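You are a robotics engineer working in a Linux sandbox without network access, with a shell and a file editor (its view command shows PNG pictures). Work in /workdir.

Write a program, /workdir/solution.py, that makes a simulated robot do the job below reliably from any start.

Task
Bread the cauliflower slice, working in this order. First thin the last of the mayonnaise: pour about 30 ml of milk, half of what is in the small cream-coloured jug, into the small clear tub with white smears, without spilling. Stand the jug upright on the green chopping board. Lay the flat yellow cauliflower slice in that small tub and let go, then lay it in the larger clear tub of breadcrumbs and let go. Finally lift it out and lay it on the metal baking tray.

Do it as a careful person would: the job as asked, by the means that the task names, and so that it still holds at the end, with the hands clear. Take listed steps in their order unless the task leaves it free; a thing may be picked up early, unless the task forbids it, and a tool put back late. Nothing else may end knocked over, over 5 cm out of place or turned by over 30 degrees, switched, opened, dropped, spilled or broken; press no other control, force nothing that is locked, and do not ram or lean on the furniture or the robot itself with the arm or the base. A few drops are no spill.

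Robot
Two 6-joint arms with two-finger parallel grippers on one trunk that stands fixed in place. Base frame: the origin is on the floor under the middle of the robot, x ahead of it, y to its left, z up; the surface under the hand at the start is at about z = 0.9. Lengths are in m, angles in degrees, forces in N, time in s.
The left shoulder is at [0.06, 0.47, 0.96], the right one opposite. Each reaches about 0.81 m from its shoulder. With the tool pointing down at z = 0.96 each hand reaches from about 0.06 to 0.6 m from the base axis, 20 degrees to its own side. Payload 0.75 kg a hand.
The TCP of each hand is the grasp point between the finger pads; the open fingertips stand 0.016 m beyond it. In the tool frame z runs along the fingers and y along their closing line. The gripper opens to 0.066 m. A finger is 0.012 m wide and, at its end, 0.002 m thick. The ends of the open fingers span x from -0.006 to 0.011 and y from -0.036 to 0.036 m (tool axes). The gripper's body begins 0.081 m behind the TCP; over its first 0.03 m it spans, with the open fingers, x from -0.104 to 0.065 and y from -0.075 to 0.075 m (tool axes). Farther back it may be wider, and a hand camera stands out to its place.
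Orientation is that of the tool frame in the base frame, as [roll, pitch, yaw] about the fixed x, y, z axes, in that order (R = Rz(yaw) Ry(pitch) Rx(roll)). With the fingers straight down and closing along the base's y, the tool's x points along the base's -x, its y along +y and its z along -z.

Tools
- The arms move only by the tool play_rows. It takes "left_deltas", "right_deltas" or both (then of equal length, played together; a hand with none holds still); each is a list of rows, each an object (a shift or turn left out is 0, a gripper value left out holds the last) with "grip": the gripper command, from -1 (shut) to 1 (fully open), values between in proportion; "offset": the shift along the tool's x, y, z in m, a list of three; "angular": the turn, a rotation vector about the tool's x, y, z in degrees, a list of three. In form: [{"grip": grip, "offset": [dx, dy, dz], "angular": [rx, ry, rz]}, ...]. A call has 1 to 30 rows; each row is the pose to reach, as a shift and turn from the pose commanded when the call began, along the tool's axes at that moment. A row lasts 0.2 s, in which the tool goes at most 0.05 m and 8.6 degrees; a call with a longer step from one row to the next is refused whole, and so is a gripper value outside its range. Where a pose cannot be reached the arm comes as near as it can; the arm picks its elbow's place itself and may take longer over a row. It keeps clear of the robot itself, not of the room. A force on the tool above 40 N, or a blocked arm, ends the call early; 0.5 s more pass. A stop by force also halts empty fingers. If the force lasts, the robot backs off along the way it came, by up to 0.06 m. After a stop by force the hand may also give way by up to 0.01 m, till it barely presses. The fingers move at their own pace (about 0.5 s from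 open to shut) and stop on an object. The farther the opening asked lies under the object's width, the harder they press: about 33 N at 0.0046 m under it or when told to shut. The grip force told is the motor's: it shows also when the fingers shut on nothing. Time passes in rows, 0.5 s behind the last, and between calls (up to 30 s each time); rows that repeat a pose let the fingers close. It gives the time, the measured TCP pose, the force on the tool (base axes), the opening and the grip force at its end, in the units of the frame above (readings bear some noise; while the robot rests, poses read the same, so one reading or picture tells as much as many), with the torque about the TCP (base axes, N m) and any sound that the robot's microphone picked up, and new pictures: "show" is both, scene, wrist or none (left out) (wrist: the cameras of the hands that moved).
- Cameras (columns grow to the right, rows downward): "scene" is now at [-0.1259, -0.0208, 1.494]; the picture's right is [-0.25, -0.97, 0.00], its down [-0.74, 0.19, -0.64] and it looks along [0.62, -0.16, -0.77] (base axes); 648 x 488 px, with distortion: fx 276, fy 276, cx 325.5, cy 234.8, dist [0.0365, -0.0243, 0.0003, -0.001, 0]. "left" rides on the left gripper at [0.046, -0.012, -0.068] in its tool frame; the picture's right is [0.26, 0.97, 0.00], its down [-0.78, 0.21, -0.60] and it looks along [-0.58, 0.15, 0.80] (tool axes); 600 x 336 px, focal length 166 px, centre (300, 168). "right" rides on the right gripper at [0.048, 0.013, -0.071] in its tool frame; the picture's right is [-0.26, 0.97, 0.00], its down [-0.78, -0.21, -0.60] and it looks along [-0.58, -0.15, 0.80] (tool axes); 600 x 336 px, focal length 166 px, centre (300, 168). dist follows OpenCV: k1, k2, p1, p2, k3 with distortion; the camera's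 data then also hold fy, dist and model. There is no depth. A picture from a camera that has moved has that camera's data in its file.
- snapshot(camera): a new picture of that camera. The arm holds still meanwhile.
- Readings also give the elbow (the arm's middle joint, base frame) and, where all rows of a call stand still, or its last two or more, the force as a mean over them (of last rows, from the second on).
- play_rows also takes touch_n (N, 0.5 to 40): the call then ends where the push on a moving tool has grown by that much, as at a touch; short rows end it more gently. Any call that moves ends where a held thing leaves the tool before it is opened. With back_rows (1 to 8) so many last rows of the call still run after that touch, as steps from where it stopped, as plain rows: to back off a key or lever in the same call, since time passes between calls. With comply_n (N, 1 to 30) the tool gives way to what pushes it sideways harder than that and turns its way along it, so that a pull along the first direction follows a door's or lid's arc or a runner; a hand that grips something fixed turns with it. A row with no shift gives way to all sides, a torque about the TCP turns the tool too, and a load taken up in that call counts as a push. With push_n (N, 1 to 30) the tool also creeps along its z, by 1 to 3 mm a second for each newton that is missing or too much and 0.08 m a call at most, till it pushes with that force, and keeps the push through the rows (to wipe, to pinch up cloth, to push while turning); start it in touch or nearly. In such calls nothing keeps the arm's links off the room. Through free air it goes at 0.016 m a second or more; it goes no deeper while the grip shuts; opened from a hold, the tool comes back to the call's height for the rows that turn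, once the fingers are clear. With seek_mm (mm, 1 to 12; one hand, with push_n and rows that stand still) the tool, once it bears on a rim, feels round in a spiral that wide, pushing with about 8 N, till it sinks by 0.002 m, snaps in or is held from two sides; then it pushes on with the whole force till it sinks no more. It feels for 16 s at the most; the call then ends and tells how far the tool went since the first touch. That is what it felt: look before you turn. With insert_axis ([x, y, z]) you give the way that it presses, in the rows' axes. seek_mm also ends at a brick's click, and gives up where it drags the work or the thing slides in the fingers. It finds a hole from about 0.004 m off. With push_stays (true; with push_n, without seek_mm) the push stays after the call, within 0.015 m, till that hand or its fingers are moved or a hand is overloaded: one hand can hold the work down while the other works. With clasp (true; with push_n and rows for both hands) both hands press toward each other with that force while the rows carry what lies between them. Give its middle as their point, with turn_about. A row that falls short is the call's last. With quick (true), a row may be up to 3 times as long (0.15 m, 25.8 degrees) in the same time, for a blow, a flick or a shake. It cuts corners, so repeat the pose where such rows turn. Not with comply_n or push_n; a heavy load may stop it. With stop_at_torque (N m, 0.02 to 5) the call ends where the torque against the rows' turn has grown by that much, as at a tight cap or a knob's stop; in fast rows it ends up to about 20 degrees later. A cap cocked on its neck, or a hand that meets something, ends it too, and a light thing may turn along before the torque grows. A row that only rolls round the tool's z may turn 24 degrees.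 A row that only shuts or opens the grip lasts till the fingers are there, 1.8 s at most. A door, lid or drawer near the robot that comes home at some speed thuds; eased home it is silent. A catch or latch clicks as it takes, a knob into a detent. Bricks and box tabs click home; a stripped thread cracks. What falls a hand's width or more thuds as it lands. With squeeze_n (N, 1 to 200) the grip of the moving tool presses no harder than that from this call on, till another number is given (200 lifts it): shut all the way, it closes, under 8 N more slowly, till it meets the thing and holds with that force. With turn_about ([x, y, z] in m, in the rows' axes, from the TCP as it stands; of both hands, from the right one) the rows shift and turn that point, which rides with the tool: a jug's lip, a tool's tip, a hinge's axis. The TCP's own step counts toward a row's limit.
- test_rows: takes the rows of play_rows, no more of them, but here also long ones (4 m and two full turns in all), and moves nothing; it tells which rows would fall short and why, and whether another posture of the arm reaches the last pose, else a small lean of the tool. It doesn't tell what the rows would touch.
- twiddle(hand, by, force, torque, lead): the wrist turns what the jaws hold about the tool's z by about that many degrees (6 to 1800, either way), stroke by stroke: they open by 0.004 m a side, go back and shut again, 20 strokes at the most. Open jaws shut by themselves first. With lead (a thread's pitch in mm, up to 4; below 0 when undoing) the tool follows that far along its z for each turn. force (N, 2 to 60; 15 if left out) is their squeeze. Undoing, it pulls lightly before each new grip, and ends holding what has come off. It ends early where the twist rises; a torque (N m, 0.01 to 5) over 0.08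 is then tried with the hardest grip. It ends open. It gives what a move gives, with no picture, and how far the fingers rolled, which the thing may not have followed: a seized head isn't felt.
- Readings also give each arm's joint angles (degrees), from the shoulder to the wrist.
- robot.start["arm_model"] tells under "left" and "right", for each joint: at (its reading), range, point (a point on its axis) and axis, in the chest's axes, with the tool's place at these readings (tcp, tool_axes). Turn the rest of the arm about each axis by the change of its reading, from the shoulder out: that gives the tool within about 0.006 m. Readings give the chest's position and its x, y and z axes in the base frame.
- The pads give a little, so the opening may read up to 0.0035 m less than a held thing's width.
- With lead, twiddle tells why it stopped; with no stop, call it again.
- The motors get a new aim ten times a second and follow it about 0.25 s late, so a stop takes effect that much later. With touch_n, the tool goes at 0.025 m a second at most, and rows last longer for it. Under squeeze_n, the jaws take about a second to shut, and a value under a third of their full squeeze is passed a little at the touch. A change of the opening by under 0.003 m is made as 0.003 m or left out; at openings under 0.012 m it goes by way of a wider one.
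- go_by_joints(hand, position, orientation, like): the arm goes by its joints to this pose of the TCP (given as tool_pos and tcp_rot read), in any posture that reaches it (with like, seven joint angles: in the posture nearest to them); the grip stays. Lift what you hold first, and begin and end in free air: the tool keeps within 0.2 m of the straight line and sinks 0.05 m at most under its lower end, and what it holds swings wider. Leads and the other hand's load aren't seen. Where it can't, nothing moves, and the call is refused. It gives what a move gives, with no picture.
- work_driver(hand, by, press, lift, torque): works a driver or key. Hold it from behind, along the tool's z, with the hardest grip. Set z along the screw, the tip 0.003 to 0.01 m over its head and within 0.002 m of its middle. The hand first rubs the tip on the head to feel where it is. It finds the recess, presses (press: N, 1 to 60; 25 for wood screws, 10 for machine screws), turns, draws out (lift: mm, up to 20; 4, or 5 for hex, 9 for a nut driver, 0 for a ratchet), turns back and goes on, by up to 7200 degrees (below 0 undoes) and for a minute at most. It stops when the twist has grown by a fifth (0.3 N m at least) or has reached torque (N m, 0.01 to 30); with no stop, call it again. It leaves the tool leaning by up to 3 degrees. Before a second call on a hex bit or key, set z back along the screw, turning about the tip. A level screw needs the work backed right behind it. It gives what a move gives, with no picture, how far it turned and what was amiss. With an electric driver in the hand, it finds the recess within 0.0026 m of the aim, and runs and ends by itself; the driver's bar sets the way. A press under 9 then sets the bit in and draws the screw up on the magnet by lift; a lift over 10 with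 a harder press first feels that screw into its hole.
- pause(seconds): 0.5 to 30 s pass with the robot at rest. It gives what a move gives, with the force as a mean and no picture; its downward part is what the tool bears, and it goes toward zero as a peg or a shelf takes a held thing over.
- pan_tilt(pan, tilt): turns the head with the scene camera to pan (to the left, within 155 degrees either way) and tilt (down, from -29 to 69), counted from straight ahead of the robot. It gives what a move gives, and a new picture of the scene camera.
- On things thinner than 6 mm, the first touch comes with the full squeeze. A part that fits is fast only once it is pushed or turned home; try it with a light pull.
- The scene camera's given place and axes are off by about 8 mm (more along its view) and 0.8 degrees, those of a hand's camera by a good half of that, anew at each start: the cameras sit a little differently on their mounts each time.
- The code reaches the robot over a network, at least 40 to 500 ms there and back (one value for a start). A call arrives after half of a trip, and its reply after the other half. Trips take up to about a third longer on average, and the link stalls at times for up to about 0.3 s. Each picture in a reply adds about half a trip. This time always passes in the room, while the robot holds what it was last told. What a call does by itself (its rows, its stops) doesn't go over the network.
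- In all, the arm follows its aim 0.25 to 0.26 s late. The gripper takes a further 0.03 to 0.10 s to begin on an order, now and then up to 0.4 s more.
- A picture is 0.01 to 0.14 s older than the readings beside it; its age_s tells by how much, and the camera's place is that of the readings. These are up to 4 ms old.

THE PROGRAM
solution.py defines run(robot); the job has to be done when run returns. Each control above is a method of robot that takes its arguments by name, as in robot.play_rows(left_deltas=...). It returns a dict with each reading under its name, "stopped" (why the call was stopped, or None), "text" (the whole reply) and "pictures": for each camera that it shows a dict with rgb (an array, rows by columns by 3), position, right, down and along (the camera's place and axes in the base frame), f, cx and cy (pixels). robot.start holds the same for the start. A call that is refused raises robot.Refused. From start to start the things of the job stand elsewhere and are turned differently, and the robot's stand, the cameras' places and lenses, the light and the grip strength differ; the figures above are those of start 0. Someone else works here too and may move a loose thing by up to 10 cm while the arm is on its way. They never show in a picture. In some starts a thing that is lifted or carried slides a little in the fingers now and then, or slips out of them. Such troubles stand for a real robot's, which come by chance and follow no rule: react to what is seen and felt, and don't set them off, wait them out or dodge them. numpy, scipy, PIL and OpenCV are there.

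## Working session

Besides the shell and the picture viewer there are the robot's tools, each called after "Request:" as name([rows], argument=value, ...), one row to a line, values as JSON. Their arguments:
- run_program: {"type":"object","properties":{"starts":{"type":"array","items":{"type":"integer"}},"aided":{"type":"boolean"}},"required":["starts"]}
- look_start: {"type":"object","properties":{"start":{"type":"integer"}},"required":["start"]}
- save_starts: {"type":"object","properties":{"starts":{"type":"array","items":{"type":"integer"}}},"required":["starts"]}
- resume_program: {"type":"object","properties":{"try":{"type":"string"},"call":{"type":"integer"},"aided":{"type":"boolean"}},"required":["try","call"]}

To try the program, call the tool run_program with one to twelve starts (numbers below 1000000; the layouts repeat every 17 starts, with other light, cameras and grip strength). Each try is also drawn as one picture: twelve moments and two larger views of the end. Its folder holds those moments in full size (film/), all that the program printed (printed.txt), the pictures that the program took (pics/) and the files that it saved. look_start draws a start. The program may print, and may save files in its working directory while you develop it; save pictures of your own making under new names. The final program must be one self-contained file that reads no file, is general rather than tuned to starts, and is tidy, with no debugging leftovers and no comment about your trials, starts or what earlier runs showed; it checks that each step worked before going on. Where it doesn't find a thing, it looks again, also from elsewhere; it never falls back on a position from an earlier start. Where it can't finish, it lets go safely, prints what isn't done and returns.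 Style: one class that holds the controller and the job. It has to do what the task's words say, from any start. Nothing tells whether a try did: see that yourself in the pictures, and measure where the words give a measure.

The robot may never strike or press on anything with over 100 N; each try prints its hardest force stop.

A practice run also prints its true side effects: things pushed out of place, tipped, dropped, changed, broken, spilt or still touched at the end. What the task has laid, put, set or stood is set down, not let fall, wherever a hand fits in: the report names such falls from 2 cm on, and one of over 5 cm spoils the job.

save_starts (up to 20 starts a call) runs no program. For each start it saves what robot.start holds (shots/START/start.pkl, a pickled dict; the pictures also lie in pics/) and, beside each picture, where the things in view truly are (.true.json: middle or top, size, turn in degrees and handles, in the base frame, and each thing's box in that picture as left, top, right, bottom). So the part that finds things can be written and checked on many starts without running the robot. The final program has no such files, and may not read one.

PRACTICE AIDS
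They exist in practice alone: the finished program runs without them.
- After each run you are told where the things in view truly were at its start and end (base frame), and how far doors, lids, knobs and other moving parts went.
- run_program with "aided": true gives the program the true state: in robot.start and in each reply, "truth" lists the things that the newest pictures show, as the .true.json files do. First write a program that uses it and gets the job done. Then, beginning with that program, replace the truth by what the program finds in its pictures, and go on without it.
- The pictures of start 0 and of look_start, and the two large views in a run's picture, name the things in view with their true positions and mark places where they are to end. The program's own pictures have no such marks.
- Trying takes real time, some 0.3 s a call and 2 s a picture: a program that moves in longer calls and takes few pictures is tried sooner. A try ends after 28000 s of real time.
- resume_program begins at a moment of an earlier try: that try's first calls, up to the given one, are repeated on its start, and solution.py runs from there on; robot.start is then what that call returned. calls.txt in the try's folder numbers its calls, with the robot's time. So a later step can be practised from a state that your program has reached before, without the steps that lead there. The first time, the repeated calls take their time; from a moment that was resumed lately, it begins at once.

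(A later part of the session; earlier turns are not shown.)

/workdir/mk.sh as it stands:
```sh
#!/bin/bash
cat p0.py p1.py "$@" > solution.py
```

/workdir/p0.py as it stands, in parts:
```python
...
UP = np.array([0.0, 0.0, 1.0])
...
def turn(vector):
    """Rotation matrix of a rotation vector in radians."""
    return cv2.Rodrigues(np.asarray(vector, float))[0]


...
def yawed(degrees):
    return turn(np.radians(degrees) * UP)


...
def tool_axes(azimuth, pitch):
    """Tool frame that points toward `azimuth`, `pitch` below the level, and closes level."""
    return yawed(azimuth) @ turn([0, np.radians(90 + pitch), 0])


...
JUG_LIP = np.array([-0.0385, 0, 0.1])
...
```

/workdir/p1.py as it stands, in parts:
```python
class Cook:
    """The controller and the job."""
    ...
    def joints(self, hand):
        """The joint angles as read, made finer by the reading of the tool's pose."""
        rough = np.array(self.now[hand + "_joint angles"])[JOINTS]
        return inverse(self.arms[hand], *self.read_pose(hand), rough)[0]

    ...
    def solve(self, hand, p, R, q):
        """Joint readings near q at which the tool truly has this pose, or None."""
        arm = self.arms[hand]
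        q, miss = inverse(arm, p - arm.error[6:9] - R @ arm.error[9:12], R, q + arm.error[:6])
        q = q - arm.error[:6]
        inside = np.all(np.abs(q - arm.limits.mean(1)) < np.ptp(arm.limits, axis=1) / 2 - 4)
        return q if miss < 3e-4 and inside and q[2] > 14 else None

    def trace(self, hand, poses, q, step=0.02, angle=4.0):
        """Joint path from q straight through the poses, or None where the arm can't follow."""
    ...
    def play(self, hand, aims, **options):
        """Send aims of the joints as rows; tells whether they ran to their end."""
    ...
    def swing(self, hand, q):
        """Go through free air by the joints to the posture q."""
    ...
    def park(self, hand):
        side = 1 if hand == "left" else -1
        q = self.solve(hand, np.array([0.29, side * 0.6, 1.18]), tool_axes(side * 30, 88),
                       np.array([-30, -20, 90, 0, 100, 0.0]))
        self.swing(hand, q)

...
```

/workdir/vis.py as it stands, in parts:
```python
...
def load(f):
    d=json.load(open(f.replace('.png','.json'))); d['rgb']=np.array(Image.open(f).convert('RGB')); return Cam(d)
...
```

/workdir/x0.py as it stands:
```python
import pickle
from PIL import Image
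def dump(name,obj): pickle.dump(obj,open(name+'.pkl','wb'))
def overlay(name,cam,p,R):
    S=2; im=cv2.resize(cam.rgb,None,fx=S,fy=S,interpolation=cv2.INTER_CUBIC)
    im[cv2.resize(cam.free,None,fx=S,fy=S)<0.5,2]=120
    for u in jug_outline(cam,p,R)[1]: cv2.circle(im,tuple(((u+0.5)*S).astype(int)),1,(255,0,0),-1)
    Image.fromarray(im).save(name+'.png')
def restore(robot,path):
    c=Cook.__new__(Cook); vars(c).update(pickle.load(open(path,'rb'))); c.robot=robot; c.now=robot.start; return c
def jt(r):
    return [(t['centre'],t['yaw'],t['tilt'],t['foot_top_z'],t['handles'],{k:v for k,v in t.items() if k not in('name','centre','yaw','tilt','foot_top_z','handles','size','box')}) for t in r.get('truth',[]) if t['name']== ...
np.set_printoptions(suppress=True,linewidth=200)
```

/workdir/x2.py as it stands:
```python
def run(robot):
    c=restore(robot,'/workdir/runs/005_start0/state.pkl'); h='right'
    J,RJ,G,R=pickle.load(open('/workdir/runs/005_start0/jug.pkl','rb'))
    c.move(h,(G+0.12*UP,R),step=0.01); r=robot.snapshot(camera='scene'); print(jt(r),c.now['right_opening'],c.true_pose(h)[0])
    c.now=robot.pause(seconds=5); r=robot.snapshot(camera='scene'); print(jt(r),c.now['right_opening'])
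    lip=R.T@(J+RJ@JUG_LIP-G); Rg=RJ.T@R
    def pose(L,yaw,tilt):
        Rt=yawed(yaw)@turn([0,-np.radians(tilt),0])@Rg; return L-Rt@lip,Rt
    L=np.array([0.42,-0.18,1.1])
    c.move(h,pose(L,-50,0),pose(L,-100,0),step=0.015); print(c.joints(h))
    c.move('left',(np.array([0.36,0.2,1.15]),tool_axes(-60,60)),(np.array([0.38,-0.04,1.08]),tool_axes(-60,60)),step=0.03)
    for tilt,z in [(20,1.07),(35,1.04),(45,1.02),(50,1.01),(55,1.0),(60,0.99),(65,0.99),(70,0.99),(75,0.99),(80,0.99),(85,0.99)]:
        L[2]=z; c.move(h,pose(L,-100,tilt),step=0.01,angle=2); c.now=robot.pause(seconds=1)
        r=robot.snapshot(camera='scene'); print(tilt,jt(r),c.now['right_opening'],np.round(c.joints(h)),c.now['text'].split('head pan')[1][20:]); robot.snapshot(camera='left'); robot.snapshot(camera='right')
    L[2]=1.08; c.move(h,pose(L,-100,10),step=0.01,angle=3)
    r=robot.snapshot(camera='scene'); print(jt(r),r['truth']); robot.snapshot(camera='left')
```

```bash
cd /workdir; cat > t1.py <<'E'
exec(open('p0.py').read()+open('p1.py').read()+open('x0.py').read())
c=restore(Record(start=None),'/workdir/runs/005_start0/state.pkl'); h='right'
J,RJ,G,R=pickle.load(open('/workdir/runs/005_start0/jug.pkl','rb'))
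lip=R.T@(J+RJ@JUG_LIP-G); Rg=RJ.T@R
def pose(L,yaw,tilt):
    Rt=yawed(yaw)@turn([0,-np.radians(tilt),0])@Rg; return L-Rt@lip,Rt
q=c.trace(h,[(G+0.12*UP,R)],np.array([25.7,46.2,57.1,71.7,56.3,-88.5]))[-1]
L=np.array([0.42,-0.18,1.25])
for P in [pose(L,-30,-15),pose(L,-60,-15),pose(L,-100,-15)]+[pose(np.r_[L[:2],z],-100,t) for t,z in[(0,1.07),(35,1.0),(60,0.97),(85,0.97)]]:
    q=c.trace(h,[P],q)[-1]; print(np.round(q),np.round(P[0],3))
E
python3 t1.py; python3 - <<'E'
s=open('/workdir/x2.py').read()
s=s.replace("L=np.array([0.42,-0.18,1.1])","L=np.array([0.42,-0.18,1.25])").replace("pose(L,-50,0),pose(L,-100,0)","pose(L,-30,-15),pose(L,-100,-15)")
s=s.replace("[(20,1.07),(35,1.04),(45,1.02),(50,1.01),(55,1.0),(60,0.99),(65,0.99),(70,0.99),(75,0.99),(80,0.99),(85,0.99)]","[(0,1.1),(20,1.05),(30,1.03),(35,1.02),(40,1.01),(45,1.005),(50,1.0),(55,1.0),(60,1.0),(65,1.0)]").replace("pose(L,-100,10)","pose(L,-100,-10)").replace("L[2]=1.08","L[2]=1.1").replace(",r['truth'])",")")
s=s.replace("    c.now=robot.pause(seconds=5); r=robot.snapshot(camera='scene'); print(jt(r),c.now['right_opening'])\n","")
open('/workdir/x2.py','w').write(s)
E
./mk.sh x0.py x2.py
```

```text
[ 12.   1.  86.  59.  56. -50.] [ 0.501 -0.227  1.188]
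[ 23. -16. 104.  19.  29.  -2.] [ 0.467 -0.261  1.188]
[ 52. -16. 104. -58.  66.  91.] [ 0.404 -0.272  1.188]
[ 53.  -7. 126. -73.  62. 110.] [ 0.402 -0.285  1.034]
[ 57.   3. 120. -74.  78.  84.] [ 0.401 -0.286  1.032]
[ 59.  11. 113. -78.  90.  63.] [ 0.405 -0.263  1.044]
[ 61.  19. 103. -85.  99.  38.] [ 0.412 -0.224  1.073]
```

Request:
resume_program(try="005_start0", call=34, aided=true)

```text
start 0: the program crashed; ended at 81 s after 5 calls; force stops 1, the hardest at 40 N; side effects: milk jug is still touched; picture: runs/007_start0/film.png
truly, at the start (base frame, m): milk jug middle [0.518, -0.04, 0.95], turned 0.0 degrees; mayonnaise tub middle [0.42, -0.17, 0.92], turned -90.0 degrees; chopping board top [0.388, 0.211, 0.907], turned 16.0 degrees; narrow cauliflower slice middle [0.3, -0.01, 0.908], turned 67.0 degrees; mayo tub top [0.42, -0.17, 0.904], turned -90.0 degrees; crumb tub top [0.336, -0.48, 0.904], turned -87.0 degrees; tray top [0.67, -0.25, 0.904], turned -90.0 degrees; crumb tub middle [0.336, -0.48, 0.926], turned -87.0 degrees; chopping board middle [0.388, 0.211, 0.903], turned 16.0 degrees; top right drawer unit drawer middle [0.459, -0.4, 0.781], slid to 0.0 (shut 0.0, open 0.475)
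truly, at the end (base frame, m): milk jug middle [0.523, -0.049, 1.021], turned 5.0 degrees; mayonnaise tub middle [0.42, -0.17, 0.92], turned -90.0 degrees; chopping board top [0.388, 0.211, 0.907], turned 16.0 degrees; narrow cauliflower slice middle [0.3, -0.01, 0.908], turned 67.0 degrees; mayo tub top [0.42, -0.17, 0.904], turned -90.0 degrees; crumb tub top [0.336, -0.48, 0.904], turned -87.0 degrees; tray top [0.67, -0.25, 0.904], turned -90.0 degrees; herb jar lid middle [0.73, 0.05, 1.028], turned -90.0 degrees; herb jar middle [0.73, 0.05, 0.967], turned -90.0 degrees; baking tray middle [0.67, -0.25, 0.909], turned -90.0 degrees; topping canister lid middle [0.827, 0.078, 1.011], turned -70.0 degrees; grated topping canister middle [0.827, 0.078, 0.956], turned -70.0 degrees; chopping board middle [0.388, 0.211, 0.903], turned 16.0 degrees; breadcrumb canister lid middle [0.9, -0.13, 1.019], turned -100.0 degrees; lid middle [0.87, -0.24, 1.054], turned -80.0 degrees; breadcrumb canister middle [0.9, -0.13, 0.96], turned -100.0 degrees
truly, parts that move: top right drawer unit drawer slides from 0 (shut) to 475 (open) mm: 0 at the start, 0 to 0 on the way, 0 at the end
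[([0.525, -0.037, 1.046], 5.0, 20, [0.976, 1.117], [[0.571, -0.031, 1.075]], {})] 0.0094 [ 0.57147673 -0.04309932  1.07423819]
[ 24.87997198  42.85900327  45.84295338  60.00579341  63.8288973  -70.87462049]
Traceback (most recent call last):
  File "solution.py", line 572, in run
    L[2]=z; c.move(h,pose(L,-100,tilt),step=0.01,angle=2); c.now=robot.pause(seconds=1)
            ~~~~~~^^^^^^^^^^^^^^^^^^^^^^^^^^^^^^^^^^^^^^^
  File "solution.py", line 410, in move
    raise RuntimeError("the arm can't reach a place that it needs")
RuntimeError: the arm can't reach a place that it needs
```

```bash
cd /workdir
cat > x3.py <<'E'
def run(robot):
    c=Cook(robot); h='right'; c.park(h); rng=np.random.default_rng(1); A=c.arms[h]; log=[]
    def rec(tag): log.append((tag,A.aim.copy(),c.joints(h),np.array(c.now['right_ft_force']),c.now['stopped']))
    c.lag=lambda hand,q,way: np.zeros(6)
    for r,z,pitch in [(0.3,1.05,90),(0.45,1.03,88),(0.53,1.03,88),(0.6,1.04,45),(0.67,1.05,35),(0.72,1.05,30),(0.75,1.05,25)]:
        p=np.array([0.06,-0.47,z])+r*np.array([np.cos(1.1),np.sin(1.1),0]); q=c.solve(h,p,tool_axes(63,pitch),np.array([63,20,70,0,50,0.]))
        if q is None: print('no',r); continue
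        c.swing(h,q); rec('swing')
        for d in [(-6,0),(-6,6),(0,6),(0,0),(-6,6),(0,0)]:
            goal=q+[0,d[0],d[1],0,0,0]; n=6
            ok=c.play(h,[A.aim+(goal-A.aim)*k/n for k in range(1,n+1)]); rec(d)
            if not ok:
                print(r,d,[l for l in c.now['text'].split('\n') if not l.startswith(('left','chest','head'))]); q1=c.joints(h); print('q',q1,'q0',q)
                A.aim=q1; c.play(h,[q1]); print('still',c.joints(h)-q1)
                c.play(h,[q1+np.array([0,k,k,0,0,0])*0.6 for k in range(1,7)]); print('down',c.joints(h)-A.aim)
                c.swing(h,q); rec('swing')
    for l in log: print(l[0],np.round(l[1]),np.round(l[2]-l[1],2),l[3],l[4])
    dump('log',log)
E
./mk.sh x0.py x3.py
```

```text
(no output)
```

Request:
run_program(starts=[2], aided=true)

```text
start 2: the program ran to its end; ended at 116 s after 53 calls; force stops 1, the hardest at 40 N; side effects: none; picture: runs/008_start2/film.png
truly, at the start (base frame, m): milk jug middle [0.518, -0.14, 0.95], turned 0.0 degrees; mayonnaise tub middle [0.42, -0.27, 0.92], turned -90.0 degrees; chopping board top [0.42, 0.222, 0.907], turned -140.0 degrees; narrow cauliflower slice middle [0.354, -0.041, 0.908], turned -116.0 degrees; mayo tub top [0.42, -0.27, 0.904], turned -90.0 degrees; crumb tub top [0.323, -0.532, 0.904], turned 1.0 degrees; tray top [0.67, -0.35, 0.904], turned -90.0 degrees; crumb tub middle [0.323, -0.532, 0.926], turned 1.0 degrees; chopping board middle [0.42, 0.222, 0.903], turned -140.0 degrees; top right drawer unit drawer middle [0.459, -0.5, 0.781], slid to 0.0 (shut 0.0, open 0.475); baking tray middle [0.67, -0.35, 0.909], turned -90.0 degrees; kitchen scale tare button middle [0.534, 0.755, 0.919], slid to -0.0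 (shut 0.0, open 0.002)
truly, at the end (base frame, m): milk jug middle [0.518, -0.14, 0.95], turned 0.0 degrees; mayonnaise tub middle [0.42, -0.27, 0.92], turned -90.0 degrees; chopping board top [0.42, 0.222, 0.907], turned -140.0 degrees; narrow cauliflower slice middle [0.283, -0.048, 0.908], turned -120.0 degrees; crumb tub top [0.323, -0.532, 0.904], turned 1.0 degrees; tray top [0.67, -0.35, 0.904], turned -90.0 degrees; chopping board middle [0.42, 0.222, 0.903], turned -140.0 degrees; herb jar lid middle [0.73, -0.05, 1.028], turned -90.0 degrees; herb jar middle [0.73, -0.05, 0.967], turned -90.0 degrees; kitchen scale tare button middle [0.534, 0.755, 0.919], slid to -0.0 (shut 0.0, open 0.002); camera tripod middle [0.889, 0.156, 1.114], turned -90.0 degrees
truly, parts that move: top right drawer unit drawer slides from 0 (shut) to 475 (open) mm: 0 at the start, 0 to 0 on the way, 0 at the end; kitchen scale tare button slides from 0 (shut) to 2 (open) mm: -0 at the start, -0 to -0 on the way, -0 at the end
 38.  0.] [-0.05  0.25  1.13 -0.25  0.02 -0.05] [ -8.7 -15.3  -3.5] None
(-6, 6) [63. 15. 83. -0. 38.  0.] [-0.13  2.54  0.01  0.04  0.05 -0.27] [ 9.  18.   0.9] None
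(0, 0) [63. 21. 77. -0. 38.  0.] [-0.08  0.16  1.1   0.25  0.14 -0.25] [ -8.8 -16.7  -4.3] None
swing [63. 31. 62. -0. 31.  0.] [-0.02  0.23  0.92  0.22  0.75 -0.2 ] [-10.5 -19.1  -2.9] None
(-6, 0) [63. 25. 62. -0. 31.  0.] [-0.11  3.06  0.46 -0.04  0.28 -0.08] [ 4.4  8.6 -2.4] None
(-6, 6) [63. 25. 68. -0. 31.  0.] [-0.02  2.76  0.02 -0.39  0.23  0.26] [12.  21.   1.9] None
(0, 6) [63. 31. 68. -0. 31.  0.] [ 0.09  0.05  0.35 -0.41  0.1   0.55] [1.  1.8 6.8] None
(0, 0) [63. 31. 62. -0. 31.  0.] [ 0.01  0.34  1.21  0.06  0.06 -0.22] [ -9.3 -18.4  -4.2] None
(-6, 6) [63. 25. 68. -0. 31.  0.] [-0.03  2.86 -0.13  0.32  0.07 -0.48] [ 9.3 22.4  0. ] None
(0, 0) [63. 31. 62. -0. 31.  0.] [-0.    0.36  0.91  0.27  0.23 -0.41] [-10.1 -19.9  -4.2] None
swing [63. 43. 45. -0. 32.  0.] [ 0.03  0.2   1.3   0.33 -0.3  -0.27] [-14.2 -25.6  -6.1] None
(-6, 0) [63. 37. 45. -0. 32.  0.] [-0.06  2.84  0.83  0.46  0.03 -0.46] [ 9.3 18.9  1.4] None
(-6, 6) [63. 37. 51. -0. 32.  0.] [-0.02  2.78 -0.2   0.38  0.23 -0.39] [ 8.6 16.5 -0.2] None
(0, 6) [63. 43. 51. -0. 32.  0.] [ 0.07  0.52  0.39 -0.18  0.29  0.07] [-10.1 -20.9  -3.2] None
(0, 0) [63. 43. 45. -0. 32.  0.] [-0.    0.61  0.94 -0.24  0.26  0.09] [-11.8 -22.9  -4.4] None
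(-6, 6) [63. 37. 51. -0. 32.  0.] [-0.03  3.1  -0.14 -0.2   0.24  0.04] [14.6 28.6  1.4] None
(0, 0) [63. 43. 45. -0. 32.  0.] [ 0.03  0.35  0.89 -0.29  0.46  0.16] [-12.  -25.5  -5.2] None
swing [63. 51. 33. -0. 31.  0.] [ 0.09  0.42  0.65 -0.49  0.63  0.54] [-15.9 -28.4  -4.3] None
(-6, 0) [63. 45. 33. -0. 31.  0.] [-0.04  3.91 -0.59  0.45  0.98 -0.36] [ 1.3  0.7 -8.9] None
(-6, 6) [63. 45. 39. -0. 31.  0.] [ 0.01  3.14 -3.65  0.4   0.21 -0.25] [ -8.4 -18.2  -5.8] stopped in row 4 (right hand): the force on the tool passed its limit at 40 N (the readings are from after the stop); the commanded pose is now the measured one
swing [63. 51. 33. -0. 31.  0.] [ 0.02  0.61  0.55 -0.47  0.44  0.27] [-14.  -28.8  -5.9] None
(0, 6) [63. 51. 39. -0. 31.  0.] [ 0.12  0.68  0.1  -0.36  0.12  0.42] [2.9 6.7 4. ] None
(0, 0) [63. 51. 33. -0. 31.  0.] [ 0.02  0.99  1.18 -0.26 -0.07  0.19] [-10.5 -23.   -5.6] None
(-6, 6) [63. 45. 39. -0. 31.  0.] [-0.01  3.25  0.06 -0.22 -0.    0.09] [16.7 32.6  2.4] None
(0, 0) [63. 51. 33. -0. 31.  0.] [ 0.06  0.52  0.61 -0.53  0.27  0.39] [-15.3 -29.4  -5.6] None
```

```bash
cd /workdir && ls && cat p0.py
```

```text
ba.py
cams3.pkl
devbase.py
e2.py
e3.py
finfit.py
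jugfit.py
kin.py
mk.sh
mont.py
offs.py
p0.py
p1.py
pics
reg.py
reg3.pkl
reg3.py
runs
shapes.py
shots
solution.py
start0
t1.py
tr.py
v
vis.py
x0.py
x1.py
x2.py
x3.py
"""Bread a cauliflower slice: thin the mayonnaise with milk, then dip, crumb and tray the slice."""
from types import SimpleNamespace as Record

import cv2
import numpy as np
from scipy.ndimage import map_coordinates
from scipy.optimize import least_squares
from scipy.spatial.transform import Rotation

COUNTER = 0.9
UP = np.array([0.0, 0.0, 1.0])
OPEN = 0.066
JOINTS = [0, 1, 3, 4, 5, 6]


# ---------------------------------------------------------------- geometry

def unit(v):
    v = np.asarray(v, float)
    return v / np.maximum(np.linalg.norm(v, axis=-1, keepdims=True), 1e-12)


def turn(vector):
    """Rotation matrix of a rotation vector in radians."""
    return cv2.Rodrigues(np.asarray(vector, float))[0]


def turn_vector(matrix):
    return Rotation.from_matrix(matrix).as_rotvec()


def yawed(degrees):
    return turn(np.radians(degrees) * UP)


def wrap(degrees, period=360.0):
    return (degrees + period / 2) % period - period / 2


def heading(v):
    return float(np.degrees(np.arctan2(v[1], v[0])))


def tool_axes(azimuth, pitch):
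    """Tool frame that points toward `azimuth`, `pitch` below the level, and closes level."""
    return yawed(azimuth) @ turn([0, np.radians(90 + pitch), 0])


def forward(arm, q):
    """TCP, tool axes, and each joint's axis and point, at the joint angles q."""
    R, t = np.eye(3), np.zeros(3)
    axes, points = np.empty((6, 3)), np.empty((6, 3))
    for i in range(6):
        axes[i], points[i] = R @ arm.axes[i], R @ arm.points[i] + t
        R = R @ turn(arm.axes[i] * np.radians(q[i] - arm.zero[i]))
        t = points[i] - R @ arm.points[i]
    return R @ arm.tcp + t, R @ arm.frame, axes, points


def inverse(arm, p, R, q):
    """Joint angles near q that give the pose, and how far off it they stay."""
    q = np.array(q, float)
    for _ in range(40):
        tcp, frame, axes, points = forward(arm, q)
        error = np.r_[p - tcp, 0.2 * turn_vector(R @ frame.T)]
        if np.linalg.norm(error) < 3e-5:
            break
        J = np.r_[np.cross(axes, tcp - points).T, 0.2 * axes.T]
        step = np.degrees(np.linalg.solve(J.T @ J + 1e-5 * np.eye(6), J.T @ error))
        q = np.clip(q + step * min(1, 20 / np.abs(step).max()), *arm.limits.T)
    return q, np.linalg.norm(error)


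# ---------------------------------------------------------------- cameras

def camera(picture):
    axes = np.array([picture["right"], picture["down"], picture["along"]], float).T
    return Record(rgb=np.asarray(picture["rgb"]), p=np.array(picture["position"], float),
                  R=Rotation.from_matrix(axes).as_matrix(),
                  f=np.array([picture["f"], picture.get("fy", picture["f"])], float),
                  c=np.array([picture["cx"], picture["cy"]], float) - 0.5,
                  dist=np.array(picture.get("dist", np.zeros(5)), float))


def placed(cam, p, R):
    return Record(**{**vars(cam), "p": p, "R": R})


def nudged(cam, change):
    """The camera shifted and turned a little along its own axes."""
    return placed(cam, cam.p + cam.R @ change[:3], cam.R @ turn(change[3:6]))


def project(cam, points):
    local = (np.asarray(points, float) - cam.p) @ cam.R
    depth = np.maximum(local[..., 2], 1e-3)
    x, y = local[..., 0] / depth, local[..., 1] / depth
    if cam.dist.any():
        k1, k2, p1, p2, k3 = cam.dist
        r = np.minimum(x * x + y * y, 2.5)
        gain = 1 + r * (k1 + r * (k2 + r * k3))
        x, y = (x * gain + 2 * p1 * x * y + p2 * (r + 2 * x * x),
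                y * gain + 2 * p2 * x * y + p1 * (r + 2 * y * y))
    return np.stack([x, y], -1) * cam.f + cam.c


def on_level(cam, pixels, z):
    """Where the pixels' rays meet the level plane at height z."""
    flat = (np.asarray(pixels, float) - cam.c) / cam.f
    if cam.dist.any():
        flat = cv2.undistortPoints(flat.reshape(-1, 1, 2), np.eye(3), cam.dist).reshape(flat.shape)
    rays = np.concatenate([flat, np.ones(flat.shape[:-1] + (1,))], -1) @ cam.R.T
    return cam.p + rays * ((z - cam.p[2]) / rays[..., 2:])


def in_view(cam, pixels, margin=2):
    size = np.array(cam.rgb.shape[1::-1])
    return np.all((pixels > margin) & (pixels < size - 1 - margin), axis=-1)


def sample(image, pixels):
    return map_coordinates(image, [pixels[..., 1], pixels[..., 0]], order=1, mode="nearest")


def plan_view(cam, low, high, z, step):
    """The picture redrawn on a level grid (rows along x), what of it is seen, and the grid."""
    x, y = np.meshgrid(np.arange(low[0], high[0], step), np.arange(low[1], high[1], step),
                       indexing="ij")
    grid = np.stack([x, y, np.full_like(x, z)], -1)
    pixels = project(cam, grid).astype(np.float32)
    rgb = cv2.remap(cam.rgb, pixels[..., 0], pixels[..., 1], cv2.INTER_LINEAR)
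    return rgb.astype(np.float32), in_view(cam, pixels, 1), grid


def blur(image, sigma):
    return cv2.GaussianBlur(np.asarray(image, np.float32), (0, 0), sigma)


def grain(cam, low, high, step):
    """The counter's speckle in plan view, evened out in contrast."""
    rgb, seen, grid = plan_view(cam, low, high, COUNTER, step)
    light = np.log(rgb.mean(2) + 10)
    speckle = blur(light, 0.0016 / step) - blur(light, 0.005 / step)
    speckle /= np.sqrt(blur(speckle ** 2, 0.008 / step) + 0.012 ** 2)
    smooth = blur(rgb, 0.003 / step)
    seen &= (smooth.mean(2) > 45) & (np.ptp(smooth, axis=2) < 0.28 * smooth.max(2))
    seen &= np.linalg.norm(grid - cam.p, axis=-1) < 3 * (cam.p[2] - COUNTER)
    return (speckle * seen).astype(np.float32), seen, grid


def match_counter(cam, scene, reach):
    """Pixels of the hand's and of the scene camera that show the same spots of the counter."""
    step, half = 0.0015, 14
    radius = int(reach / step)
    size = 1.6 * (cam.p[2] - COUNTER) + reach + 0.03
    ours, seen, grid = grain(cam, cam.p - size, cam.p + size, step)
    theirs = grain(scene, cam.p - size, cam.p + size, step)[0]
    whole = cv2.blur(seen.astype(np.float32), (2 * half + 1,) * 2) > 0.85
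    edge, pairs = half + radius, []
    for i in range(edge, len(ours) - edge, 14):
        for j in range(edge, ours.shape[1] - edge, 14):
            if not whole[i, j]:
                continue
            fit = cv2.matchTemplate(theirs[i - edge:i + edge + 1, j - edge:j + edge + 1],
                                    ours[i - half:i + half + 1, j - half:j + half + 1], cv2.TM_CCORR)
            a, b = np.unravel_index(fit.argmax(), fit.shape)
            if fit[a, b] > 0.33 * (2 * half + 1) ** 2 and 0 < min(a, b) and max(a, b) < 2 * radius:
                shift = np.array([a + summit(fit[a - 1:a + 2, b]), b + summit(fit[a, b - 1:b + 2]), radius])
                pairs.append([grid[i, j], grid[i, j] + (shift - radius) * step])
    if len(pairs) < 12:
        return None
    pairs = np.array(pairs)
    agree = cv2.findHomography(pairs[:, 0, :2] * 1000, pairs[:, 1, :2] * 1000, cv2.RANSAC, 1.2)[1]
    if agree is None or agree.sum() < 12:
        return None
    pairs = pairs[agree.ravel() > 0]
    pairs = pairs[::len(pairs) // 80 + 1]
    return project(cam, pairs[:, 0]), project(scene, pairs[:, 1])


def summit(three):
    """Offset of a parabola's top from the middle of three values."""
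    return 0.5 * (three[0] - three[2]) / min(three[0] - 2 * three[1] + three[2], -1e-9)


def outward(cam, points, normals):
    """Pixels of outline points, and the directions in the picture across the outline."""
    local = (points - cam.p) @ cam.R
    across = normals @ cam.R
    across = across - local * ((across * local).sum(-1) / (local * local).sum(-1))[..., None]
    return project(cam, points), unit(across[..., :2])


def find_edges(image, pixels, across, reach):
    """The steepest fall of the image near each pixel along `across`: its place and height."""
    offsets = np.arange(-reach - 0.75, reach + 0.76, 0.25)
    values = sample(image, pixels[:, None] + offsets[:, None] * across[:, None])
    fall = values[:, :-6] - values[:, 6:]
    best = (fall * (1 - 0.3 * (offsets[3:-3] / reach) ** 2)).argmax(1)
    return pixels + offsets[best + 3, None] * across, fall[np.arange(len(best)), best]


# ---------------------------------------------------------------- shapes

def finger_outline(opening):
    """Points of both fingertips' outline as the hand's camera sees it, with inward normals."""
    points, normals = [], []
    for side in (1, -1):
        y = side * opening / 2
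        edges = [([-0.0034, y + side * 0.0003, 0.013], [-0.0184, y + side * 0.0044, -0.029], 12),
                 ([-0.0007, y, 0.016], [0.0057, y, 0.016], 5),
                 ([0.0077, y + side * 0.0037, 0.014], [0.0124, y + side * 0.0126, -0.008], 10)]
        for start, end, count in edges:
            inward = np.cross(np.subtract(end, start), np.subtract(start, [0.05, 0.013, -0.071]))
            inward *= np.sign(inward @ (np.array([0.001, y + side * 0.002, 0.006]) - start))
            points.append(np.linspace(start, end, count))
            normals.append(np.tile(unit(inward), (count, 1)))
    return np.vstack(points), np.vstack(normals)


JUG_HEIGHTS = np.array([0, 0.008, 0.02, 0.028, 0.035, 0.042, 0.05, 0.062, 0.072, 0.082, 0.091, 0.1])
JUG_RADII = np.array([265, 302, 342, 365, 374, 372, 357, 329, 308, 297, 301, 310]) * 1e-4
JUG_LIP = np.array([-0.0385, 0, 0.1])
HANDLE = np.array([[0.040, 0.0865], [0.049, 0.088], [0.058, 0.086], [0.066, 0.080], [0.0705, 0.071],
                   [0.0712, 0.063], [0.068, 0.054], [0.062, 0.0455], [0.055, 0.038], [0.047, 0.032]])


def jug_radius(z, angle):
    """Outer radius of the jug at height z; the handle is at angle 0, the spout opposite."""
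    spout = np.exp(-(wrap(np.degrees(angle) + 180) / 24) ** 2) * np.clip((z - 0.078) / 0.022, 0, 1) ** 1.3
    return np.interp(z, JUG_HEIGHTS, JUG_RADII) + 0.0075 * spout


def jug_mesh():
    """Quadrilaterals of the jug's body and handle in its own frame."""
    z, a = np.meshgrid(np.linspace(0, 0.1, 21), np.linspace(0, 2 * np.pi, 49), indexing="ij")
    body = np.stack([jug_radius(z, a) * np.cos(a), jug_radius(z, a) * np.sin(a), z], -1)
    line = np.vstack([[0.028, 0.081], HANDLE, [0.036, 0.027]])
    out = unit(np.gradient(line, axis=0)) @ [[0, 1], [-1, 0]]
    b = np.linspace(0, 2 * np.pi, 13)
    flat = line[:, None] + 0.005 * out[:, None] * np.cos(b)[:, None]
    handle = np.stack([flat[..., 0], 0 * flat[..., 0] + 0.0075 * np.sin(b), flat[..., 1]], -1)
    return [np.stack([g[:-1, :-1], g[1:, :-1], g[1:, 1:], g[:-1, 1:]], 2).reshape(-1, 4, 3)
            for g in (body, handle)]


JUG_BODY, JUG_HANDLE = jug_mesh()


def jug_outline(cam, p, R):
    """Points of the jug (in its own frame) on its outline, their pixels and outward directions."""
    quads = np.vstack([JUG_BODY, JUG_HANDLE])
    pixels = project(cam, quads @ R.T + p)
    low = pixels.min((0, 1)) - 3
    scale = 240 / (pixels.max((0, 1)) + 3 - low).max()
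    drawn = (pixels - low) * scale
    mask = np.zeros((241, 241), np.uint8)
    for quad in np.round(drawn * 16).astype(np.int32):
        cv2.fillConvexPoly(mask, quad, 1, shift=4)
    cv2.fillConvexPoly(mask, cv2.convexHull(np.round(drawn[:48, 0]).astype(np.int32)), 1)
    cv2.fillConvexPoly(mask, cv2.convexHull(np.round(drawn[912:960, 1]).astype(np.int32)), 1)
    corners, index = np.unique(quads.reshape(-1, 3).round(5), axis=0, return_index=True)
    drawn = drawn.reshape(-1, 2)[index]
    soft = blur(mask, 2)
    cover = sample(soft, drawn)
    across = -unit(np.stack([sample(g, drawn) for g in np.gradient(soft)[::-1]], -1))
    order = np.argsort(cover)[:(cover < 0.68).sum()]
    keep = order[np.unique((drawn[order] // 6) @ [1, 1000], return_index=True)[1]]
    return corners[keep], pixels.reshape(-1, 2)[index][keep], across[keep]


def fit_jug(cams, pose_of, guess, spread, reaches=(6, 4, 2.5, 2)):
    """Fit the parameters of pose_of to the jug's outline; gives them and the share that fits."""
    x = np.array(guess, float)
    images = [np.log(blur(cam.rgb.mean(2), 0.6) + 60) for cam in cams]
    for reach in reaches:
        seen, total = [], 0
        for cam, image in zip(cams, images):
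            points, pixels, across = jug_outline(cam, *pose_of(x))
            edges, fall = find_edges(image, pixels, across, reach * (1 if cam.f[0] < 200 else 0.5))
            clear = in_view(cam, pixels, 4) & (sample(cam.free, pixels) > 0.5)
            total += clear.sum()
            good = clear & (fall > 0.06)
            seen.append((cam, points[good], edges[good], across[good]))

        def misfit(x):
            p, R = pose_of(x)
            return np.concatenate([((project(cam, points @ R.T + p) - edges) * across).sum(1) / 0.6
                                   for cam, points, edges, across in seen] + [(x - guess) / spread])

        result = least_squares(misfit, x, loss="cauchy", x_scale=spread)
        x = result.x
    return x, (np.abs(result.fun[:-len(x)]) < 1.7).sum() / max(total, 20)


def standing(x, z=COUNTER):
    return np.array([x[0], x[1], z]), yawed(x[2])
```

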